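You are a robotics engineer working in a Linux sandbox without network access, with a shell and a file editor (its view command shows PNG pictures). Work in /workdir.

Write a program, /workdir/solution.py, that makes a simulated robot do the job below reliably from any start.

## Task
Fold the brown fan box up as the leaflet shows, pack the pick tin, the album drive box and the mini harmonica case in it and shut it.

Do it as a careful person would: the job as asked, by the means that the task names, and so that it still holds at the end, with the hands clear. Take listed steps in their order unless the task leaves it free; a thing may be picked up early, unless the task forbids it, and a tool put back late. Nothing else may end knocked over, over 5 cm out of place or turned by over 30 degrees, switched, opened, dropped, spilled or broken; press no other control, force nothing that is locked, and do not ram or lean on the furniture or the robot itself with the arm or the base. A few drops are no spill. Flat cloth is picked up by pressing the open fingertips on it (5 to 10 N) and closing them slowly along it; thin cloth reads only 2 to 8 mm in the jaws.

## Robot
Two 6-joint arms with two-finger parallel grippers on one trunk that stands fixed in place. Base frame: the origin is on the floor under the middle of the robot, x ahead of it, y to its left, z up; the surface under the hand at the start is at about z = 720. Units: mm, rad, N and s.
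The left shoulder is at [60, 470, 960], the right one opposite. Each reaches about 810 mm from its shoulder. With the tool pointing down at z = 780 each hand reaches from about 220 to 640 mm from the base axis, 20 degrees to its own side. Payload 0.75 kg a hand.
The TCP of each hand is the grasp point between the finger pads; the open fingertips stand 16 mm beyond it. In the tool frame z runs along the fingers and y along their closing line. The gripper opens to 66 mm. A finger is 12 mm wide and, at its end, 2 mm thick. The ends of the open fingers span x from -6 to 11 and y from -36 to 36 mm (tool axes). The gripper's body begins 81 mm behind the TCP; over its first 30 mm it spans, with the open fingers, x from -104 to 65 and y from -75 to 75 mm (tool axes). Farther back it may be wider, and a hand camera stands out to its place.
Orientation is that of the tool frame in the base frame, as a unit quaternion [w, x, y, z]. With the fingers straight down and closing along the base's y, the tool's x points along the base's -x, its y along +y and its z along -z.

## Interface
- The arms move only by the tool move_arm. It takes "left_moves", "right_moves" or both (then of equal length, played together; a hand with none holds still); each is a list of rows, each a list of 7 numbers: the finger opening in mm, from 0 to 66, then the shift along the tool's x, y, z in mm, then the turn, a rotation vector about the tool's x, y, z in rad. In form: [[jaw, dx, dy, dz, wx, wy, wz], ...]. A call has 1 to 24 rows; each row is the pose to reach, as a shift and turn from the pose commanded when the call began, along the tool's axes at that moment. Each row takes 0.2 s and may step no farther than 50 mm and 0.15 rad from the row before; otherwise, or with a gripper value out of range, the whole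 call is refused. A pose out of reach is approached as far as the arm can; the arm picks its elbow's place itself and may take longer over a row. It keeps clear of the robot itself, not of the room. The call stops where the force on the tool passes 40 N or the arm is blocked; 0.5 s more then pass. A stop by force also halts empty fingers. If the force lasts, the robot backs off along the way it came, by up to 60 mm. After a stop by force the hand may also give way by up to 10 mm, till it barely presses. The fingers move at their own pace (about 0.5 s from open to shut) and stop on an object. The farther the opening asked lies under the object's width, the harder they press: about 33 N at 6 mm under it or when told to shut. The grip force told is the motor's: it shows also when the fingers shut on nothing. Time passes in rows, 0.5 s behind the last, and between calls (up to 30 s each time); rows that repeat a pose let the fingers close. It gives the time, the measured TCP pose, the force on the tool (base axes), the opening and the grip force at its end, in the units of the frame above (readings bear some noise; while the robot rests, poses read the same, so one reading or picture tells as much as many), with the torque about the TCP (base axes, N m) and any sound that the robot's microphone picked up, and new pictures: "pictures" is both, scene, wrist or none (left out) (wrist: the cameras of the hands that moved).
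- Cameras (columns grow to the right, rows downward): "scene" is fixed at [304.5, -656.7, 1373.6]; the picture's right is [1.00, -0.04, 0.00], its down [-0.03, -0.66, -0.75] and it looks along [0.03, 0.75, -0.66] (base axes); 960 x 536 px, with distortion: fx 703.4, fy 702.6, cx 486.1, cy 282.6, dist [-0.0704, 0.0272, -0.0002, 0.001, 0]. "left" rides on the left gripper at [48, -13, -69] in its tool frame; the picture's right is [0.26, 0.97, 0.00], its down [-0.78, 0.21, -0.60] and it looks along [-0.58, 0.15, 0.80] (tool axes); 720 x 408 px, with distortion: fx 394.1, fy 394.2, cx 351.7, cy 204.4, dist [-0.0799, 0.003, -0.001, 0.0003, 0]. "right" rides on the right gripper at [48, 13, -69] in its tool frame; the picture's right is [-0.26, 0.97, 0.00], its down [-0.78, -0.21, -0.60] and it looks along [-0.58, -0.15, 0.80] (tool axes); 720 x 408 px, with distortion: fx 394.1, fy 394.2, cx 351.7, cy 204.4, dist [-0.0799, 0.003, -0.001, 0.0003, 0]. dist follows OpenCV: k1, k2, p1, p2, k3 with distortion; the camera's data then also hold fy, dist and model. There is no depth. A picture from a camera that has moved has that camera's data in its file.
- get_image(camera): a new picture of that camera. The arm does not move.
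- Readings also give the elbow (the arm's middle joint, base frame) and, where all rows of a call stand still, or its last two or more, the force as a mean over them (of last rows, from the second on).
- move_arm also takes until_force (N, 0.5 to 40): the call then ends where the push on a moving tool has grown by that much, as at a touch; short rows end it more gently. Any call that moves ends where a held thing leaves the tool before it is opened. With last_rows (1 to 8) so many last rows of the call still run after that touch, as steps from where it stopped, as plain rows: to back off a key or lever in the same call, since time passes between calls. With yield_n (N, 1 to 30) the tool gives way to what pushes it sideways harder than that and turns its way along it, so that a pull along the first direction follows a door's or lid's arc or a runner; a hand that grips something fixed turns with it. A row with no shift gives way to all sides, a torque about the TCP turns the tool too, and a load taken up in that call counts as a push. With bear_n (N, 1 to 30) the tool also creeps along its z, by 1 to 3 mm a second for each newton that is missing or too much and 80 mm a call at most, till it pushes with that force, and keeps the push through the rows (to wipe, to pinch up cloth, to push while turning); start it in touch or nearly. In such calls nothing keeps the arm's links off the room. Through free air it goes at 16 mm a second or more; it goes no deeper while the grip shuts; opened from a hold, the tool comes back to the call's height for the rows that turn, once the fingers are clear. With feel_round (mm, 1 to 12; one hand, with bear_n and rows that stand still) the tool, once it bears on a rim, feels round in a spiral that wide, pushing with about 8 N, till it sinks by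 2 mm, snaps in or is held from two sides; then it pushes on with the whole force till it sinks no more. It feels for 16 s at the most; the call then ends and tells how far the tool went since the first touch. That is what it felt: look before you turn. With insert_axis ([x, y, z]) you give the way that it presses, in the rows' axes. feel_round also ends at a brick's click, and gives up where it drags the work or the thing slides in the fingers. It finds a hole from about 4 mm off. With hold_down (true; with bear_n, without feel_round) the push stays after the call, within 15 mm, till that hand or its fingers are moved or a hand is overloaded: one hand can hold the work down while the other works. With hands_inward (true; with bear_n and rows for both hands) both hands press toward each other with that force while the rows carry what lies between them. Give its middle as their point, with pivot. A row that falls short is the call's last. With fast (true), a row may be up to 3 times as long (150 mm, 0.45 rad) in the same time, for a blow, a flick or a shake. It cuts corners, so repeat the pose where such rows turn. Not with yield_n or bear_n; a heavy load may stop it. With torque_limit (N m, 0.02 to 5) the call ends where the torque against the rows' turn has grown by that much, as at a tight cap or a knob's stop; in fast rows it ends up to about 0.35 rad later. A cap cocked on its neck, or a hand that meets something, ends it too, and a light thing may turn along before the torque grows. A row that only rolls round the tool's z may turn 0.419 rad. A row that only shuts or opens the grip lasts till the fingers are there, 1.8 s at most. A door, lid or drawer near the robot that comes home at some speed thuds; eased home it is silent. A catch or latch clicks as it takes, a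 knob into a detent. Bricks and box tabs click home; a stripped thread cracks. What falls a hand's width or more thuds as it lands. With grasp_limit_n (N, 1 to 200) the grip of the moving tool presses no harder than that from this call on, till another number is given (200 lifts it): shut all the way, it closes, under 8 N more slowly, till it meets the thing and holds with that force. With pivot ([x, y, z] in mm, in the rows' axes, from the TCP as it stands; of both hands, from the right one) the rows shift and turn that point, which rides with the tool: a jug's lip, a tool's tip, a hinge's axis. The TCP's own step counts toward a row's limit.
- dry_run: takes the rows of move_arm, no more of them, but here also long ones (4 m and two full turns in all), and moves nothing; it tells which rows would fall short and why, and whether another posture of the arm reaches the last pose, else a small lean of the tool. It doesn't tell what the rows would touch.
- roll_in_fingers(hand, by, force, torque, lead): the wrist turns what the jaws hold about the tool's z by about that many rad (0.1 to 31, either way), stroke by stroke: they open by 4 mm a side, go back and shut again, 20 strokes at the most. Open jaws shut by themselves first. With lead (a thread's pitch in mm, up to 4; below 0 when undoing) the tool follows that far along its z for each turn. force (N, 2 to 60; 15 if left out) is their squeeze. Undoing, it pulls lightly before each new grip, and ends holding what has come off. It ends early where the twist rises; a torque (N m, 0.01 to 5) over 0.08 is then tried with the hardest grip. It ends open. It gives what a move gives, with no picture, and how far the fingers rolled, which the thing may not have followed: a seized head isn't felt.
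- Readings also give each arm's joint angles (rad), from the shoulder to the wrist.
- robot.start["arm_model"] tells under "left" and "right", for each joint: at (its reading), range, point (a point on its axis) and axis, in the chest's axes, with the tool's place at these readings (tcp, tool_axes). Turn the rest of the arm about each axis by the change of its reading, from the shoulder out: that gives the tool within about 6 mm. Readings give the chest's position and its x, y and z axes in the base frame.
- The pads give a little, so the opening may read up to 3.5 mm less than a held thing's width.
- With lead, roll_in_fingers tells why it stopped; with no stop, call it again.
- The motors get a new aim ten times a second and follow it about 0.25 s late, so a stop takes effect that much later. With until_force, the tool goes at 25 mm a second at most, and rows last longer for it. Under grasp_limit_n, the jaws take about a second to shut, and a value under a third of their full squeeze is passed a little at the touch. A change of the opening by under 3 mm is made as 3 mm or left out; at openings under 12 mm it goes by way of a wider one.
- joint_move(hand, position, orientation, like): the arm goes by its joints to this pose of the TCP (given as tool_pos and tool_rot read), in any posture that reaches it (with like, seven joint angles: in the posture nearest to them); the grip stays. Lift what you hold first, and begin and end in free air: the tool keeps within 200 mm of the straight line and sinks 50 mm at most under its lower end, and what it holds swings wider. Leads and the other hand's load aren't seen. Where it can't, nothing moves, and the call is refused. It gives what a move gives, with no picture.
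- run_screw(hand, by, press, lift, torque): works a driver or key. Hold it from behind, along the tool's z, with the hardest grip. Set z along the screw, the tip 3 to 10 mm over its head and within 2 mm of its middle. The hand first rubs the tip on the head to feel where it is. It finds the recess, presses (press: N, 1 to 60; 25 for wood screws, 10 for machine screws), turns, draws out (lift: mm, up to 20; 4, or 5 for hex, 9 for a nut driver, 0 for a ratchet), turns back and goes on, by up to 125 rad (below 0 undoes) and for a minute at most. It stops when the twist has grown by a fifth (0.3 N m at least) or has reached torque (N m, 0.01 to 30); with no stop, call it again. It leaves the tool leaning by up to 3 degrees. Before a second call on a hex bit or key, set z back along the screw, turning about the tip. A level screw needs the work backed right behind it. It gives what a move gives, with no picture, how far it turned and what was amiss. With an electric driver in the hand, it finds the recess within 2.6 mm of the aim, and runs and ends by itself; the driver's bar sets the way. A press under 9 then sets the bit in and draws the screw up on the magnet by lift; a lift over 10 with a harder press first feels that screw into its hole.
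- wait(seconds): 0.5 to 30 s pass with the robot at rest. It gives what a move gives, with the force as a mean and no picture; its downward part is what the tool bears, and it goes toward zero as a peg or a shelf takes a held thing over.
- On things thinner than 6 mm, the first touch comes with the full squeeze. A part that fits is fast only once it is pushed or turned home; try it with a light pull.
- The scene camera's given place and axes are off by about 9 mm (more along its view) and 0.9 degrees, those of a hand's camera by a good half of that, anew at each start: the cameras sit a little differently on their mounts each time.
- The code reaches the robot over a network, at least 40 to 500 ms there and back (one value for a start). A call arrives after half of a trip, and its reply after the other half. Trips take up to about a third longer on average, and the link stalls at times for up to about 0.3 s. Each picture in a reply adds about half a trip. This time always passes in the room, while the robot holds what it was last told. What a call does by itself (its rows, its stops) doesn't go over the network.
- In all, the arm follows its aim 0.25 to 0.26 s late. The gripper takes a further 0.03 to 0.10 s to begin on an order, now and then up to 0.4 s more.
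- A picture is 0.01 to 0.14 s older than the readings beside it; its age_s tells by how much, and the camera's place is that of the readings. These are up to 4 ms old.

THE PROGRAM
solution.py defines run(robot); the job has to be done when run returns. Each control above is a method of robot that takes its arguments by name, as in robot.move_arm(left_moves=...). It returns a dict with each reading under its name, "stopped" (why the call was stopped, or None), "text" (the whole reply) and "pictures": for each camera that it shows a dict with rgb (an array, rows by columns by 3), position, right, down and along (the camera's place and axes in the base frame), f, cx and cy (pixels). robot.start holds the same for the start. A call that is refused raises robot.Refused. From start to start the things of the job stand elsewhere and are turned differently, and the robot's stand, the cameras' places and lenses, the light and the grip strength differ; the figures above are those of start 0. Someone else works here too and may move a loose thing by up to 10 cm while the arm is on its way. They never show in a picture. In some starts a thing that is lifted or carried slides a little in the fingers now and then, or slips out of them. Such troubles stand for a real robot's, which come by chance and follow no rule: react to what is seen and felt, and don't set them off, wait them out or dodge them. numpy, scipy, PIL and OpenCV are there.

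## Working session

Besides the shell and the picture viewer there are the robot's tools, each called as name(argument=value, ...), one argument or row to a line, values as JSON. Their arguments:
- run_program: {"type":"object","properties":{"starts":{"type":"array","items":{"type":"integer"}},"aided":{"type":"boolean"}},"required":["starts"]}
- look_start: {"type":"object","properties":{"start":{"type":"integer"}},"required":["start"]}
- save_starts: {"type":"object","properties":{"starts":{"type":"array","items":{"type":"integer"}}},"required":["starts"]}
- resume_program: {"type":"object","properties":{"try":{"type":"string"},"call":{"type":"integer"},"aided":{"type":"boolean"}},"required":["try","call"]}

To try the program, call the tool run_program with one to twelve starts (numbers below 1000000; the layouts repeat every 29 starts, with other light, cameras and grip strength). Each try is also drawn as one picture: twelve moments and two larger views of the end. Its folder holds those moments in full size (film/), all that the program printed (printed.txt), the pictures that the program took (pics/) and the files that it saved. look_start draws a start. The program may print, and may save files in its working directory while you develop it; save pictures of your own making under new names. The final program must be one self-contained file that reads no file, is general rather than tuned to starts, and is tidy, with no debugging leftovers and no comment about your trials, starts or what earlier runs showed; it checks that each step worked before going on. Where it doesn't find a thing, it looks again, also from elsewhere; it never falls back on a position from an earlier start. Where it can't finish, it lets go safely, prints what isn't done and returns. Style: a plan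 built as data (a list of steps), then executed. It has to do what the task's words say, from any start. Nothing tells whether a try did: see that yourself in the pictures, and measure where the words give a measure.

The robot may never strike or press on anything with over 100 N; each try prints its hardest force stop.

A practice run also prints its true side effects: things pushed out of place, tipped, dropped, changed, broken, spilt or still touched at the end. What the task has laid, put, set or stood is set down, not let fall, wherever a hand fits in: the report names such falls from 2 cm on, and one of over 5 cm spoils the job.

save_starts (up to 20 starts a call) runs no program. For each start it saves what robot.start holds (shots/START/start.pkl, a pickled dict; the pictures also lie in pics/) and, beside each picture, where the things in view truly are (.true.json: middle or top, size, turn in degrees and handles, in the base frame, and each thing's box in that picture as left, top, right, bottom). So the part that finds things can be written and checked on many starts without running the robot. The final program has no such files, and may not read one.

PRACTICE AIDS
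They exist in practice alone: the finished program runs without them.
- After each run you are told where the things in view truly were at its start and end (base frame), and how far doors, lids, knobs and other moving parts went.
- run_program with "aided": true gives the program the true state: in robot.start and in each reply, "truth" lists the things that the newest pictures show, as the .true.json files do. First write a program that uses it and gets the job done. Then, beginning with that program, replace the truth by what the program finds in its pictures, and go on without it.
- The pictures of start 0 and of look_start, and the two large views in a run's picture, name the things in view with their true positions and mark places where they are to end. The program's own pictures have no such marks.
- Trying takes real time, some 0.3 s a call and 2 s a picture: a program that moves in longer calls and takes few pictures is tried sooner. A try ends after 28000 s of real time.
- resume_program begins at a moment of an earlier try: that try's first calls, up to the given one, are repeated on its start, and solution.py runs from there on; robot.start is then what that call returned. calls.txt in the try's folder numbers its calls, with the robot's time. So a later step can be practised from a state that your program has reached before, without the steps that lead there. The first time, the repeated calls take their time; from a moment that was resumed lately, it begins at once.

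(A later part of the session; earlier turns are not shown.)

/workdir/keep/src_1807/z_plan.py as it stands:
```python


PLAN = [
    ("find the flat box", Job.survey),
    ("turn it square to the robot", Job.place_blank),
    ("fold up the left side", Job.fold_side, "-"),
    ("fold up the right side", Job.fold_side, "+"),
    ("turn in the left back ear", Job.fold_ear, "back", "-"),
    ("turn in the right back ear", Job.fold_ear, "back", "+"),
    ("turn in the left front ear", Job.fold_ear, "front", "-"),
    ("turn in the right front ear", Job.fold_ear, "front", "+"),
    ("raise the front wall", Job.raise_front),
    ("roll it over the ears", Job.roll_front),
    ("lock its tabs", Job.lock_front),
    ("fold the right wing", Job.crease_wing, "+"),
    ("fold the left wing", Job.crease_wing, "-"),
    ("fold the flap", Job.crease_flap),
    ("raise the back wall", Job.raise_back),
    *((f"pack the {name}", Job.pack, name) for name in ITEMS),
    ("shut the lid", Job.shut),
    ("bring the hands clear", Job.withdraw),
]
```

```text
truly, at the start (base frame, mm): brown fan box middle [376.0, 259.0, 721.0], turned -165.0 degrees; pick tin middle [326.0, -153.0, 732.0], turned -94.0 degrees; brown fan box inside top [377.0, 257.0, 723.0], turned -165.0 degrees; album drive box middle [400.0, -153.0, 733.0], turned -90.0 degrees; mini harmonica case middle [470.0, -153.0, 734.0], turned -86.0 degrees; merchandise tray middle [398.0, -153.0, 725.0], turned -90.0 degrees; brown fan box back wall middle [401.0, 169.0, 721.0], turned to -0.0 degrees (shut 90.0, open 0.0); brown fan box lid flap middle [446.0, 4.0, 721.0], turned to 0.0 degrees (shut 90.0, open 0.0); brown fan box right lid wing middle [329.0, 55.0, 721.0], turned to 0.0 degrees (shut 90.0, open 0.0);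 brown fan box lid middle [424.0, 84.0, 721.0], turned to 0.0 degrees (shut 90.0, open 0.0); brown fan box left back ear middle [507.0, 199.0, 721.0], turned to 0.0 degrees (shut 90.0, open 0.0); brown fan box left side middle [483.0, 288.0, 721.0], turned to 0.0 degrees (shut 90.0, open 0.0); brown fan box front wall middle [352.0, 349.0, 721.0], turned to -0.0 degrees (shut 90.0, open 0.0); brown fan box left lid wing middle [521.0, 108.0, 721.0], turned to 0.0 degrees (shut 90.0, open 0.0); brown fan box wall top middle [345.0, 375.0, 721.0], turned to -0.0 degrees (shut 90.0, open 0.0); brown fan box left front ear middle [458.0, 380.0, 721.0], turned to -0.0 degrees (shut 90.0, open 0.0)
truly, at the end (base frame, mm): brown fan box middle [355.0, -9.0, 721.0], turned 1.0 degrees; pick tin middle [400.0, -1.0, 731.0], turned -90.0 degrees; brown fan box inside top [355.0, -7.0, 723.0], turned 1.0 degrees; album drive box middle [355.0, -4.0, 732.0], turned -88.0 degrees; mini harmonica case middle [310.0, -3.0, 733.0], turned -90.0 degrees; folded tour t-shirt middle [431.0, -341.0, 772.0], turned -90.0 degrees; folded tour t-shirt middle [427.0, -339.0, 751.0], turned -89.0 degrees; tour t-shirt middle [370.0, 562.0, 757.0], its own corners (two of the hem, then the upper outer ends) [[360.0, 478.0, 722.0], [343.0, 570.0, 722.0], [471.0, 579.0, 721.0], [295.0, 505.0, 721.0]], the middle of its top edge [439.0, 650.0, 727.0], 17% lying open; folded tour t-shirt middle [427.0, -345.0, 730.0], turned -91.0 degrees; merchandise tray middle [398.0, -153.0, 725.0], turned -90.0 degrees; brown fan box wall top middle [356.0, -75.0, 770.0], turned to 83.9 degrees (shut 90.0, open 0.0)
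truly, parts that move: brown fan box back wall turns from 90 (shut) to 0 (open) degrees: -0 at the start, -1.3 to 90.5 on the way, 87.5 at the end; brown fan box lid flap turns from 90 (shut) to 0 (open) degrees: 0 at the start, 0 to 124.5 on the way, 86.7 at the end; brown fan box right lid wing turns from 90 (shut) to 0 (open) degrees: 0 at the start, -0.1 to 172 on the way, 103 at the end; brown fan box lid turns from 90 (shut) to 0 (open) degrees: 0 at the start, -0.2 to 93 on the way, 93 at the end; brown fan box left back ear turns from 90 (shut) to 0 (open) degrees: 0 at the start, -78.9 to 158.6 on the way, 89.4 at the end; brown fan box left side turns from 90 (shut) to 0 (open) degrees: 0 at the start, 0 to 161.3 on the way, 89.8 at the end; brown fan box front wall turns from 90 (shut) to 0 (open) degrees: -0 at the start, -0.1 to 90.4 on the way, 89.4 at the end; brown fan box left lid wing turns from 90 (shut) to 0 (open) degrees: 0 at the start, 0 to 172 on the way, 102.8 at the end
room -87.0 453.0 567.0
252 r [ -2 -55  16] e[-2 -3 -5] F[-3 -5  0] w29 | inner=47 top=98 front=90 stopped in row 8 (right hand): the held thing left the tool; the commanded pose is now the meas
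== end @ 462
s-=90 be-=89 fe-=90 s+=91 fe+=89 be+=89 inner=96 top=84 front=90 w+=103 back=87 w-=103 flap=87 lid=93

start 63: the program ran to its end; ended at 806 s after 424 calls; force stops 0; side effects: none; picture: runs/088_start63/film.png
truly, at the start (base frame, mm): brown fan box middle [312.0, 173.0, 721.0], turned -149.0 degrees; pick tin middle [433.0, -182.0, 732.0], turned -90.0 degrees; brown fan box inside top [313.0, 172.0, 723.0], turned -149.0 degrees; album drive box middle [506.0, -176.0, 733.0], turned -85.0 degrees; mini harmonica case middle [576.0, -170.0, 734.0], turned -81.0 degrees; brown fan box left back ear middle [455.0, 150.0, 721.0], turned to 0.0 degrees (shut 90.0, open 0.0); brown fan box back wall middle [360.0, 93.0, 721.0], turned to -0.0 degrees (shut 90.0, open 0.0); brown fan box left side middle [408.0, 230.0, 721.0], turned to 0.0 degrees (shut 90.0, open 0.0); brown fan box left lid wing middle [492.0, 66.0, 721.0], turned to 0.0 degrees (shut 90.0, open 0.0); brown fan box lid middle [405.0, 17.0, 721.0], turned to -0.0 degrees (shut 90.0, open 0.0); brown fan box front wall middle [265.0, 254.0, 721.0], turned to -0.0 degrees (shut 90.0, open 0.0); brown fan box left front ear middle [359.0, 311.0, 721.0], turned to -0.0 degrees (shut 90.0, open 0.0); brown fan box right back ear middle [265.0, 37.0, 721.0], turned to 0.0 degrees (shut 90.0, open 0.0); brown fan box right side middle [217.0, 117.0, 721.0], turned to 0.0 degrees (shut 90.0, open 0.0); brown fan box wall top middle [251.0, 277.0, 721.0], turned to -0.0 degrees (shut 90.0, open 0.0); brown fan box right lid wing middle [320.0, -36.0, 721.0], turned to 0.0 degrees (shut 90.0, open 0.0)
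truly, at the end (base frame, mm): folded tour t-shirt middle [431.0, -391.0, 772.0], turned -90.0 degrees; tour t-shirt middle [370.0, 512.0, 757.0], its own corners (two of the hem, then the upper outer ends) [[360.0, 428.0, 722.0], [343.0, 520.0, 722.0], [471.0, 529.0, 721.0], [295.0, 455.0, 721.0]], the middle of its top edge [439.0, 600.0, 727.0], 17% lying open; folded tour t-shirt middle [427.0, -389.0, 751.0], turned -89.0 degrees; folded tour t-shirt middle [427.0, -395.0, 730.0], turned -91.0 degrees; brown fan box wall top middle [364.0, -88.0, 770.0], turned to 86.1 degrees (shut 90.0, open 0.0); merchandise tray middle [504.0, -176.0, 725.0], turned -85.0 degrees
truly, parts that move: brown fan box left back ear turns from 90 (shut) to 0 (open) degrees: 0 at the start, -77.3 to 159.9 on the way, 89.4 at the end; brown fan box back wall turns from 90 (shut) to 0 (open) degrees: -0 at the start, -1 to 90.5 on the way, 87.4 at the end; brown fan box left side turns from 90 (shut) to 0 (open) degrees: 0 at the start, 0 to 160.6 on the way, 89.2 at the end; brown fan box left lid wing turns from 90 (shut) to 0 (open) degrees: 0 at the start, 0 to 172 on the way, 102.7 at the end; brown fan box lid turns from 90 (shut) to 0 (open) degrees: -0 at the start, -0.1 to 92.3 on the way, 92.3 at the end; brown fan box front wall turns from 90 (shut) to 0 (open) degrees: -0 at the start, -0.1 to 90.5 on the way, 89.5 at the end; brown fan box left front ear turns from 90 (shut) to 0 (open) degrees: -0 at the start, -77.4 to 167.4 on the way, 89.6 at the end; brown fan box right back ear turns from 90 (shut) to 0 (open) degrees: 0 at the start, -78.3 to 153.4 on the way, 89.4 at the end
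room -129.0 396.0 615.0
229 r [ -3 -58   7] e[-3  4  0] F[2 3 0] w21 | inner=88 top=78 stopped in row 4 (right hand): the held thing left the tool; the commanded pose is now the measured one
== end @ 424
s-=89 fe-=90 be-=89 s+=91 fe+=91 be+=90 inner=94 top=86 front=90 w+=103 w-=103 flap=86 lid=92 back=88

start 64: the program ran to its end; ended at 851 s after 414 calls; force stops 1, the hardest at 40 N; side effects: none; picture: runs/088_start64/film.png
truly, at the start (base frame, mm): brown fan box middle [391.0, 157.0, 721.0], turned 150.0 degrees; pick tin middle [326.0, -203.0, 732.0], turned -94.0 degrees; brown fan box inside top [390.0, 156.0, 723.0], turned 150.0 degrees; album drive box middle [400.0, -203.0, 733.0], turned -90.0 degrees; mini harmonica case middle [470.0, -203.0, 734.0], turned -86.0 degrees; brown fan box back wall middle [344.0, 77.0, 721.0], turned to -0.0 degrees (shut 90.0, open 0.0); brown fan box front wall middle [438.0, 238.0, 721.0], turned to -0.0 degrees (shut 90.0, open 0.0); brown fan box left side middle [486.0, 102.0, 721.0], turned to 0.0 degrees (shut 90.0, open 0.0); brown fan box right side middle [295.0, 213.0, 721.0], turned to 0.0 degrees (shut 90.0, open 0.0); brown fan box wall top middle [452.0, 262.0, 721.0], turned to -0.0 degrees (shut 90.0, open 0.0); brown fan box left back ear middle [439.0, 22.0, 721.0], turned to 0.0 degrees (shut 90.0, open 0.0); brown fan box right back ear middle [249.0, 133.0, 721.0], turned to 0.0 degrees (shut 90.0, open 0.0); brown fan box left front ear middle [534.0, 184.0, 721.0], turned to -0.0 degrees (shut 90.0, open 0.0); brown fan box right front ear middle [343.0, 295.0, 721.0], turned to -0.0 degrees (shut 90.0, open 0.0); brown fan box inner wall middle [465.0,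 285.0, 721.0], turned to 0.0 degrees (shut 90.0, open 0.0); merchandise tray middle [398.0, -203.0, 725.0], turned -90.0 degrees
truly, at the end (base frame, mm): brown fan box middle [353.0, -38.0, 721.0], turned -2.0 degrees; folded tour t-shirt middle [431.0, -391.0, 772.0], turned -90.0 degrees; tour t-shirt middle [370.0, 512.0, 757.0], its own corners (two of the hem, then the upper outer ends) [[360.0, 428.0, 722.0], [343.0, 520.0, 722.0], [471.0, 529.0, 721.0], [295.0, 455.0, 721.0]], the middle of its top edge [439.0, 600.0, 727.0], 17% lying open; folded tour t-shirt middle [427.0, -389.0, 751.0], turned -89.0 degrees; folded tour t-shirt middle [427.0, -395.0, 730.0], turned -91.0 degrees; merchandise tray middle [398.0, -203.0, 725.0], turned -90.0 degrees; brown fan box wall top middle [351.0, -104.0, 770.0], turned to 88.9 degrees (shut 90.0, open 0.0); brown fan box inner wall middle [351.0, -100.0, 746.0], turned to 90.3 degrees (shut 90.0, open 0.0); brown fan box left front ear middle [294.0, -102.0, 745.0], turned to 89.6 degrees (shut 90.0, open 0.0); brown fan box lid flap middle [351.0, -95.0, 743.0], turned to 84.3 degrees (shut 90.0, open 0.0)
truly, parts that move: brown fan box back wall turns from 90 (shut) to 0 (open) degrees: -0 at the start, -1.1 to 90.5 on the way, 87.6 at the end; brown fan box front wall turns from 90 (shut) to 0 (open) degrees: -0 at the start, -0.2 to 90.5 on the way, 89.4 at the end; brown fan box left side turns from 90 (shut) to 0 (open) degrees: 0 at the start, 0 to 161.3 on the way, 90.4 at the end; brown fan box right side turns from 90 (shut) to 0 (open) degrees: 0 at the start, 0 to 160.7 on the way, 90.3 at the end; brown fan box wall top turns from 90 (shut) to 0 (open) degrees: -0 at the start, -0.1 to 98.8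 on the way, 88.9 at the end; brown fan box left back ear turns from 90 (shut) to 0 (open) degrees: 0 at the start, -78.9 to 155.7 on the way, 89.5 at the end; brown fan box right back ear turns from 90 (shut) to 0 (open) degrees: 0 at the start, -77.9 to 152.9 on the way, 89.5 at the end; brown fan box left front ear turns from 90 (shut) to 0 (open) degrees: -0 at the start, -78.9 to 164.6 on the way, 89.6 at the end
room -147.0 408.0 651.0
82 l [-104    9    5] e[-2  2  0] F[0 2 4] w66 |  stopped in row 6 (left hand): the force on the tool passed its limit at 40 N (the readings are from after the stop); the
!! FAILED s- 82 the arm was stopped: stopped in row 6 (left hand): the force on the tool passed its limit at 40 N (the readings are from after the stop); the commanded po
== end @ 414
s-=91 be-=90 fe-=90 s+=91 fe+=90 be+=90 inner=90 top=88 front=90 w+=103 w-=103 flap=84 lid=95 back=87

start 65: the program ran to its end; ended at 957 s after 475 calls; force stops 3, the hardest at 40 N; side effects: none; picture: runs/088_start65/film.png
truly, at the start (base frame, mm): brown fan box middle [327.0, 97.0, 721.0], turned 156.0 degrees; pick tin middle [242.0, -301.0, 732.0], turned -96.0 degrees; brown fan box inside top [326.0, 96.0, 723.0], turned 156.0 degrees; album drive box middle [316.0, -304.0, 733.0], turned -92.0 degrees; mini harmonica case middle [385.0, -306.0, 734.0], turned -88.0 degrees; brown fan box back wall middle [288.0, 12.0, 721.0], turned to -0.0 degrees (shut 90.0, open 0.0); brown fan box lid middle [252.0, -68.0, 721.0], turned to 0.0 degrees (shut 90.0, open 0.0); brown fan box left lid wing middle [342.0, -112.0, 721.0], turned to 0.0 degrees (shut 90.0, open 0.0); brown fan box left back ear middle [389.0, -33.0, 721.0], turned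 to 0.0 degrees (shut 90.0, open 0.0); brown fan box lid flap middle [218.0, -144.0, 721.0], turned to 0.0 degrees (shut 90.0, open 0.0); brown fan box right back ear middle [188.0, 58.0, 721.0], turned to 0.0 degrees (shut 90.0, open 0.0); brown fan box left side middle [428.0, 52.0, 721.0], turned to 0.0 degrees (shut 90.0, open 0.0); brown fan box right side middle [226.0, 143.0, 721.0], turned to 0.0 degrees (shut 90.0, open 0.0); folded tour t-shirt middle [381.0, -491.0, 772.0], turned -90.0 degrees; folded tour t-shirt middle [377.0, -489.0, 751.0], turned -89.0 degrees; brown fan box front wall middle [365.0, 182.0, 721.0], turned to -0.0 degrees (shut 90.0, open 0.0)
truly, at the end (base frame, mm): brown fan box middle [373.0, -82.0, 721.0], turned -5.0 degrees; pick tin middle [419.0, -90.0, 731.0], turned 85.0 degrees; brown fan box inside top [374.0, -80.0, 723.0], turned -5.0 degrees; album drive box middle [376.0, -79.0, 732.0], turned -94.0 degrees; mini harmonica case middle [326.0, -85.0, 733.0], turned -96.0 degrees; brown fan box lid flap middle [380.0, -8.0, 900.0], turned to 39.5 degrees (shut 90.0, open 0.0); brown fan box lid middle [381.0, 12.0, 822.0], turned to 45.3 degrees (shut 90.0, open 0.0); brown fan box left lid wing middle [302.0, 1.0, 823.0], turned to 103.2 degrees (shut 90.0, open 0.0); brown fan box right lid wing middle [458.0, -13.0, 823.0], turned to 103.3 degrees (shut 90.0, open 0.0); brown fan box wall top middle [368.0, -147.0, 770.0], turned to 81.3 degrees (shut 90.0, open 0.0); brown fan box left back ear middle [320.0, -12.0, 745.0], turned to 92.4 degrees (shut 90.0, open 0.0); brown fan box right back ear middle [438.0, -20.0, 745.0], turned to 88.3 degrees (shut 90.0, open 0.0); brown fan box back wall middle [381.0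, 3.0, 740.0], turned to 50.2 degrees (shut 90.0, open 0.0); brown fan box inner wall middle [368.0, -144.0, 747.0], turned to 97.8 degrees (shut 90.0, open 0.0); brown fan box left side middle [288.0, -74.0, 746.0], turned to 91.6 degrees (shut 90.0, open 0.0); brown fan box right side middle [459.0, -89.0, 746.0], turned to 91.6 degrees (shut 90.0, open 0.0)
truly, parts that move: brown fan box back wall turns from 90 (shut) to 0 (open) degrees: -0 at the start, -1.5 to 90.6 on the way, 50.2 at the end; brown fan box lid turns from 90 (shut) to 0 (open) degrees: 0 at the start, -0.6 to 79.3 on the way, 45.3 at the end; brown fan box left lid wing turns from 90 (shut) to 0 (open) degrees: 0 at the start, 0 to 172 on the way, 103.2 at the end; brown fan box left back ear turns from 90 (shut) to 0 (open) degrees: 0 at the start, -78.9 to 164.9 on the way, 92.4 at the end; brown fan box lid flap turns from 90 (shut) to 0 (open) degrees: 0 at the start, 0 to 101.4 on the way, 39.5 at the end; brown fan box right back ear turns from 90 (shut) to 0 (open) degrees: 0 at the start, -77.5 to 155 on the way, 88.3 at the end; brown fan box left side turns from 90 (shut) to 0 (open) degrees: 0 at the start, 0 to 161.4 on the way, 91.6 at the end; brown fan box right side turns from 90 (shut) to 0 (open) degrees: 0 at the start, 0 to 160.5 on the way, 91.6 at the end
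room -246.0 303.0 615.0
351 r [-107 -230   82] e[-150 -234    3] F[-1 -2  1] w0 |  pic->[-114 -234   12] y-94 stopped in row 6 (right hand): the held thing left the tool; the commanded pose is n
!! FAILED tin 351 the arm was stopped: stopped in row 6 (right hand): the held thing left the tool; the commanded pose is now the measured one
!! FAILED shut 414 the lid stands at -0 degrees
426 l [ 24   3 124] e[24  6 39] F[ 3 -3 -1] w0 | lid=60 w-=110 w+=109 back=70 be-=107 pic->[45  1 11] y85 alb->[ 2  5 12] y-94 min->[-45   2  13] y-95 box[ 26 -21] -7 sto
!! FAILED shut 426 the arm was stopped: stopped in row 6 (left hand): the force on the tool passed its limit at 40 N (the readings are from after the stop); the commanded
447 l [ 19  -3 117] e[19  1 32] F[-1  2  2] w0 | lid=58 w-=109 back=76 be-=123 pic->[46 -3 11] y87 alb->[ 3  4 12] y-92 min->[-47  -8  13] y-95 box[ 23 -18] -4 stopped in
!! FAILED shut 447 the arm was stopped: stopped in row 7 (left hand): the force on the tool passed its limit at 40 N (the readings are from after the stop); the commanded
468 l [ 22   4 125] e[22  8 40] F[ 4 -4  0] w0 | lid=60 w-=106 w+=106 back=69 be-=108 pic->[46 -5 11] y85 alb->[ 2  3 12] y-94 min->[-47  -7  13] y-96 box[ 26 -21] -5 sto
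!! FAILED shut 468 the arm was stopped: stopped in row 5 (left hand): the force on the tool passed its limit at 40 N (the readings are from after the stop); the commanded
!! gave up
s-=92 be-=92 fe-=89 s+=92 be+=88 fe+=90 inner=99 top=81 front=90 w+=103 w-=103 flap=39 back=50 lid=45

start 68: the program ran to its end; ended at 823 s after 437 calls; force stops 0; side effects: none; picture: runs/088_start68/film.png
truly, at the start (base frame, mm): brown fan box middle [469.0, 55.0, 721.0], turned -17.0 degrees; pick tin middle [328.0, -306.0, 732.0], turned -91.0 degrees; brown fan box inside top [469.0, 57.0, 723.0], turned -17.0 degrees; album drive box middle [402.0, -302.0, 733.0], turned -87.0 degrees; mini harmonica case middle [472.0, -299.0, 734.0], turned -83.0 degrees; brown fan box left side middle [363.0, 87.0, 721.0], turned to 0.0 degrees (shut 90.0, open 0.0); brown fan box left front ear middle [336.0, -4.0, 721.0], turned to -0.0 degrees (shut 90.0, open 0.0); folded tour t-shirt middle [431.0, -491.0, 772.0], turned -90.0 degrees; brown fan box front wall middle [442.0, -34.0, 721.0], turned to -0.0 degrees (shut 90.0, open 0.0); brown fan box left back ear middle [389.0, 176.0, 721.0], turned to 0.0 degrees (shut 90.0, open 0.0); brown fan box wall top middle [434.0, -60.0, 721.0], turned to -0.0 degrees (shut 90.0, open 0.0); folded tour t-shirt middle [427.0, -489.0, 751.0], turned -89.0 degrees; brown fan box inner wall middle [427.0, -86.0, 721.0], turned to 0.0 degrees (shut 90.0, open 0.0); brown fan box back wall middle [495.0, 145.0, 721.0], turned to -0.0 degrees (shut 90.0, open 0.0); folded tour t-shirt middle [427.0, -495.0, 730.0], turned -91.0 degrees; merchandise tray middle [400.0, -303.0, 725.0], turned -87.0 degrees
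truly, at the end (base frame, mm): tour t-shirt middle [370.0, 412.0, 757.0], its own corners (two of the hem, then the upper outer ends) [[360.0, 328.0, 722.0], [343.0, 420.0, 722.0], [471.0, 429.0, 721.0], [295.0, 355.0, 721.0]], the middle of its top edge [439.0, 500.0, 727.0], 17% lying open; folded tour t-shirt middle [431.0, -491.0, 772.0], turned -90.0 degrees; folded tour t-shirt middle [427.0, -489.0, 751.0], turned -89.0 degrees; folded tour t-shirt middle [427.0, -495.0, 730.0], turned -91.0 degrees; merchandise tray middle [400.0, -302.0, 725.0], turned -87.0 degrees; brown fan box wall top middle [360.0, -146.0, 770.0], turned to 83.6 degrees (shut 90.0, open 0.0); brown fan box front wall middle [360.0, -150.0, 746.0], turned to 89.4 degrees (shut 90.0, open 0.0); brown fan box inner wall middle [360.0, -143.0, 747.0], turned to 95.6 degrees (shut 90.0, open 0.0); brown fan box lid flap middle [360.0, -138.0, 745.0], turned to 84.8 degrees (shut 90.0, open 0.0); brown fan box lid middle [361.0, -73.0, 767.0], turned to 94.8 degrees (shut 90.0, open 0.0)
truly, parts that move: brown fan box left side turns from 90 (shut) to 0 (open) degrees: 0 at the start, 0 to 160.8 on the way, 90.8 at the end; brown fan box left front ear turns from 90 (shut) to 0 (open) degrees: -0 at the start, -78.5 to 160.5 on the way, 89.6 at the end; brown fan box front wall turns from 90 (shut) to 0 (open) degrees: -0 at the start, -0.2 to 90.4 on the way, 89.4 at the end; brown fan box left back ear turns from 90 (shut) to 0 (open) degrees: 0 at the start, -78.4 to 166.4 on the way, 89.5 at the end; brown fan box wall top turns from 90 (shut) to 0 (open) degrees: -0 at the start, -0.5 to 98.1 on the way, 83.6 at the end; brown fan box inner wall turns from 90 (shut) to 0 (open)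 degrees: 0 at the start, 0 to 109.5 on the way, 95.6 at the end; brown fan box back wall turns from 90 (shut) to 0 (open) degrees: -0 at the start, -1.3 to 90.6 on the way, 87.6 at the end; brown fan box left lid wing turns from 90 (shut) to 0 (open) degrees: 0 at the start, 0 to 172 on the way, 102.6 at the end
room -231.0 309.0 585.0
== end @ 437
s-=92 be-=89 fe-=90 s+=92 be+=90 fe+=89 inner=96 top=84 front=90 w+=103 w-=103 flap=85 back=88 lid=95

start 69: the program ran to its end; ended at 1043 s after 524 calls; force stops 0; side effects: none; picture: runs/088_start69/film.png
truly, at the start (base frame, mm): brown fan box middle [324.0, 214.0, 721.0], turned 179.0 degrees; pick tin middle [276.0, -153.0, 732.0], turned -94.0 degrees; brown fan box inside top [324.0, 212.0, 723.0], turned 179.0 degrees; album drive box middle [350.0, -153.0, 733.0], turned -90.0 degrees; mini harmonica case middle [420.0, -153.0, 734.0], turned -86.0 degrees; folded tour t-shirt middle [381.0, -341.0, 772.0], turned -90.0 degrees; folded tour t-shirt middle [377.0, -339.0, 751.0], turned -89.0 degrees; folded tour t-shirt middle [377.0, -345.0, 730.0], turned -91.0 degrees; merchandise tray middle [348.0, -153.0, 725.0], turned -90.0 degrees; brown fan box lid flap middle [320.0, -51.0, 721.0], turned to 0.0 degrees (shut 90.0, open 0.0); brown fan box back wall middle [322.0, 120.0, 721.0], turned to -0.0 degrees (shut 90.0, open 0.0); brown fan box lid middle [321.0, 32.0, 721.0], turned to -0.0 degrees (shut 90.0, open 0.0); brown fan box left back ear middle [433.0, 119.0, 721.0], turned to 0.0 degrees (shut 90.0, open 0.0); brown fan box right back ear middle [212.0, 122.0, 721.0], turned to 0.0 degrees (shut 90.0, open 0.0); brown fan box left side middle [434.0, 212.0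, 721.0], turned to 0.0 degrees (shut 90.0, open 0.0); brown fan box right side middle [213.0, 215.0, 721.0], turned to 0.0 degrees (shut 90.0, open 0.0)
truly, at the end (base frame, mm): brown fan box middle [363.0, -5.0, 721.0], turned 1.0 degrees; pick tin middle [422.0, -23.0, 731.0], turned -92.0 degrees; brown fan box inside top [363.0, -3.0, 723.0], turned 1.0 degrees; album drive box middle [364.0, 1.0, 732.0], turned -86.0 degrees; mini harmonica case middle [306.0, -25.0, 733.0], turned -89.0 degrees; brown fan box lid flap middle [363.0, 21.0, 876.0], turned to 68.4 degrees (shut 90.0, open 0.0); brown fan box lid middle [362.0, 67.0, 818.0], turned to 61.5 degrees (shut 90.0, open 0.0); brown fan box right lid wing middle [441.0, 51.0, 814.0], turned to 103.1 degrees (shut 90.0, open 0.0); brown fan box left lid wing middle [285.0, 49.0, 814.0], turned to 103.3 degrees (shut 90.0, open 0.0); brown fan box wall top middle [364.0, -71.0, 770.0], turned to 85.0 degrees (shut 90.0, open 0.0); brown fan box right back ear middle [422.0, 55.0, 745.0], turned to 103.2 degrees (shut 90.0, open 0.0); brown fan box inner wall middle [364.0, -67.0, 746.0], turned to 94.1 degrees (shut 90.0, open 0.0); brown fan box right side middle [450.0, -4.0, 746.0], turned to 91.1 degrees (shut 90.0, open 0.0); brown fan box front wall middle [365.0, -74.0, 746.0], turned to 89.4 degrees (shut 90.0, open 0.0); brown fan box back wall middle [362.0, 79.0, 741.0], turned to 52.6 degrees (shut 90.0, open 0.0); brown fan box left back ear middle [304.0, 60.0, 745.0], turned to 89.0 degrees (shut 90.0, open 0.0)
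truly, parts that move: brown fan box lid flap turns from 90 (shut) to 0 (open) degrees: 0 at the start, 0 to 125.7 on the way, 68.4 at the end; brown fan box back wall turns from 90 (shut) to 0 (open) degrees: -0 at the start, -0.8 to 90.5 on the way, 52.6 at the end; brown fan box lid turns from 90 (shut) to 0 (open) degrees: -0 at the start, -0.2 to 100.3 on the way, 61.5 at the end; brown fan box left back ear turns from 90 (shut) to 0 (open) degrees: 0 at the start, -78.9 to 159.1 on the way, 89 at the end; brown fan box right back ear turns from 90 (shut) to 0 (open) degrees: 0 at the start, -77.8 to 157.9 on the way, 103.2 at the end; brown fan box left side turns from 90 (shut) to 0 (open) degrees: 0 at the start, 0 to 161 on the way, 91.6 at the end; brown fan box right side turns from 90 (shut) to 0 (open) degrees: 0 at the start, 0 to 160.6 on the way, 91.1 at the end; brown fan box inner wall turns from 90 (shut) to 0 (open) degrees: 0 at the start, 0 to 109.5 on the way, 94.1 at the end
room -99.0 453.0 606.0
223 r [ -2 -59   5] e[-2  3 -3] F[-1 -2 -2] w20 | inner=92 top=75 fe-=90 stopped in row 4 (right hand): the held thing left the tool; the commanded pose is now the measur
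!! FAILED shut 401 the lid stands at 24 degrees
!! FAILED shut 443 the lid stands at 3 degrees
!! FAILED shut 490 the box is not to be seen
!! FAILED shut 518 the box is not to be seen
!! gave up
s-=92 fe-=90 be-=89 s+=91 fe+=90 be+=103 inner=94 top=85 front=90 w+=103 w-=103 flap=68 lid=62 back=53

start 70: the program ran to its end; ended at 830 s after 422 calls; force stops 1, the hardest at 40 N; side effects: none; picture: runs/088_start70/film.png
truly, at the start (base frame, mm): brown fan box middle [422.0, 25.0, 721.0], turned -159.0 degrees; pick tin middle [321.0, -351.0, 732.0], turned -93.0 degrees; brown fan box inside top [422.0, 24.0, 723.0], turned -159.0 degrees; album drive box middle [395.0, -350.0, 733.0], turned -89.0 degrees; mini harmonica case middle [465.0, -349.0, 734.0], turned -85.0 degrees; brown fan box right side middle [318.0, -15.0, 721.0], turned to 0.0 degrees (shut 90.0, open 0.0); brown fan box right back ear middle [352.0, -101.0, 721.0], turned to 0.0 degrees (shut 90.0, open 0.0); brown fan box right front ear middle [284.0, 74.0, 721.0], turned to -0.0 degrees (shut 90.0, open 0.0); brown fan box back wall middle [455.0, -62.0, 721.0], turned to -0.0 degrees (shut 90.0, open 0.0); brown fan box front wall middle [388.0, 112.0, 721.0], turned to -0.0 degrees (shut 90.0, open 0.0); brown fan box right lid wing middle [395.0, -183.0, 721.0], turned to 0.0 degrees (shut 90.0, open 0.0); brown fan box wall top middle [378.0, 138.0, 721.0], turned to -0.0 degrees (shut 90.0, open 0.0); brown fan box inner wall middle [368.0, 163.0, 721.0], turned to 0.0 degrees (shut 90.0, open 0.0); brown fan box lid middle [487.0, -144.0, 721.0], turned to 0.0 degrees (shut 90.0, open 0.0); brown fan box left side middle [525.0, 65.0, 721.0],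 turned to 0.0 degrees (shut 90.0, open 0.0); folded tour t-shirt middle [431.0, -541.0, 772.0], turned -90.0 degrees
truly, at the end (base frame, mm): brown fan box middle [353.0, -98.0, 721.0], turned 0.0 degrees; tour t-shirt middle [370.0, 362.0, 757.0], its own corners (two of the hem, then the upper outer ends) [[360.0, 278.0, 722.0], [343.0, 370.0, 722.0], [471.0, 379.0, 721.0], [295.0, 305.0, 721.0]], the middle of its top edge [439.0, 450.0, 727.0], 17% lying open; folded tour t-shirt middle [431.0, -541.0, 772.0], turned -90.0 degrees; folded tour t-shirt middle [427.0, -539.0, 751.0], turned -89.0 degrees; merchandise tray middle [393.0, -350.0, 725.0], turned -89.0 degrees; folded tour t-shirt middle [427.0, -545.0, 730.0], turned -91.0 degrees; brown fan box wall top middle [353.0, -164.0, 770.0], turned to 87.5 degrees (shut 90.0, open 0.0); brown fan box front wall middle [353.0, -168.0, 746.0], turned to 89.4 degrees (shut 90.0, open 0.0); brown fan box inner wall middle [353.0, -161.0, 746.0], turned to 92.4 degrees (shut 90.0, open 0.0); brown fan box lid flap middle [353.0, -156.0, 749.0], turned to 85.8 degrees (shut 90.0, open 0.0); brown fan box lid middle [353.0, -91.0, 769.0], turned to 93.1 degrees (shut 90.0, open 0.0); brown fan box left lid wing middle [275.0, -94.0, 751.0], turned to 102.7 degrees (shut 90.0, open 0.0)
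truly, parts that move: brown fan box right side turns from 90 (shut) to 0 (open) degrees: 0 at the start, 0 to 160.9 on the way, 91.1 at the end; brown fan box right back ear turns from 90 (shut) to 0 (open) degrees: 0 at the start, -78.7 to 160.3 on the way, 89.5 at the end; brown fan box right front ear turns from 90 (shut) to 0 (open) degrees: -0 at the start, -78.7 to 158.7 on the way, 89.6 at the end; brown fan box back wall turns from 90 (shut) to 0 (open) degrees: -0 at the start, -0.9 to 90.6 on the way, 87.5 at the end; brown fan box front wall turns from 90 (shut) to 0 (open) degrees: -0 at the start, -0.1 to 90.5 on the way, 89.4 at the end; brown fan box right lid wing turns from 90 (shut) to 0 (open) degrees: 0 at the start, -0.1 to 172 on the way, 102.9 at the end; brown fan box wall top turns from 90 (shut) to 0 (open) degrees: -0 at the start, -0.3 to 98.9 on the way, 87.5 at the end; brown fan box inner wall turns from 90 (shut) to 0 (open) degrees: 0 at the start, -0.3 to 109.3 on the way, 92.4 at the end
room -291.0 258.0 594.0
212 r [  -3 -139    3] e[-3 -2 -2] F[-2  1  1] w66 |  stopped in row 6 (right hand): the force on the tool passed its limit at 40 N (the readings are from after the stop)
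!! FAILED lip 212 the arm was stopped: stopped in row 6 (right hand): the force on the tool passed its limit at 40 N (the readings are from after the stop); the commanded
246 r [ -2 -60   7] e[-2  3  0] F[1 1 1] w20 | inner=100 top=72 stopped in row 4 (right hand): the held thing left the tool; the commanded pose is now the measured one
== end @ 422
s-=90 be-=89 fe-=90 s+=92 be+=90 fe+=90 inner=92 top=88 front=90 w+=103 w-=103 flap=86 lid=93 back=87
```

```bash
cd /workdir && ls keep dev src && wc -l src/* && cp -r src keep/src_088 && cat src/z_plan.py
```

```text
dev:
an1.py
an2.py
an3.py
cal1.py
cal12.pkl
cal17.pkl
cal2.py
core.py
d1.py
d2.py
d3.py
dbg.py
dry.py
e1.py
e2.py
e3.py
e4.py
e5.py
e6.py
e7.py
e8.py
e9.py
ed.py
f1.py
f2.py
f3.py
f4.py
f5.py
fing.py
fing2.py
fit0.py
g1.py
g2.py
h1.py
idn.py
it0.py
it1.py
it2.py
it3.py
it4.py
it5.py
k1.py
k2.py
k3.py
k4.py
kept.py
kin.py
lay.py
lb.py
lg.py
li.py
lib0.py
lt.py
m1.py
mk.py
mk.sh
mont.py
ms.py
ov.py
r1.py
r2.py
r3.py
r4.py
r5.py
r6.py
ro.py
sh.py
sl.py
sv.py
t1.py
t2.py
t3.py
t4.py
tab.py
templ.py
top.py
tv.py
v1.py
vis0.py

keep:
src_054
src_086
src_1807
src_2053
src_2225

src:
a_geom.py
b_box.py
c_vis.py
d_move.py
e_job.py
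z_plan.py
  151 src/a_geom.py
  102 src/b_box.py
  404 src/c_vis.py
  160 src/d_move.py
  796 src/e_job.py
   50 src/z_plan.py
 1663 total


PLAN = [
    ("find the flat box", Job.survey),
    ("slide it into the open", Job.free_blank),
    ("turn it square to the robot", Job.turn_blank),
    ("fold up the left side", Job.fold_side, "-"),
    ("fold up the right side", Job.fold_side, "+"),
    ("turn in the left back ear", Job.fold_ear, "back", "-"),
    ("turn in the right back ear", Job.fold_ear, "back", "+"),
    ("turn in the left front ear", Job.fold_ear, "front", "-"),
    ("turn in the right front ear", Job.fold_ear, "front", "+"),
    ("bend the inner wall up off the table", Job.lip_front),
    ("raise the front wall", Job.raise_front),
    ("roll it over the ears", Job.roll_front),
    ("lock its tabs", Job.lock_front),
    ("fold the right wing", Job.crease_wing, "+"),
    ("fold the left wing", Job.crease_wing, "-"),
    ("fold the flap", Job.crease_flap),
    ("raise the back wall", Job.raise_back),
    *((f"pack the {name}", Job.pack, name) for name in ITEMS),
    ("shut the lid", Job.shut),
    ("press it home", Job.press_lid),
    ("bring the hands clear", Job.withdraw),
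]
ATTEMPTS = 6


def attempt(job, what, step, *arguments):
    """Do a step, and again where it fails. Tells whether it is done."""
    for _ in range(ATTEMPTS):
        try:
            step(job, *arguments)
            return True
        except Failed as reason:
            print(f"Could not {what}: {reason}.")
        with contextlib.suppress(Failed):
            job.recover()
    return False


def run(robot):
    job = Job(robot)
    for index, step in enumerate(PLAN):
        if not attempt(job, *step):
            with contextlib.suppress(Failed):
                job.withdraw()
            print("Not done: " + "; ".join(what for what, *_ in PLAN[index:]) + ".")
            return
    print("The box is folded, packed and shut.")
```

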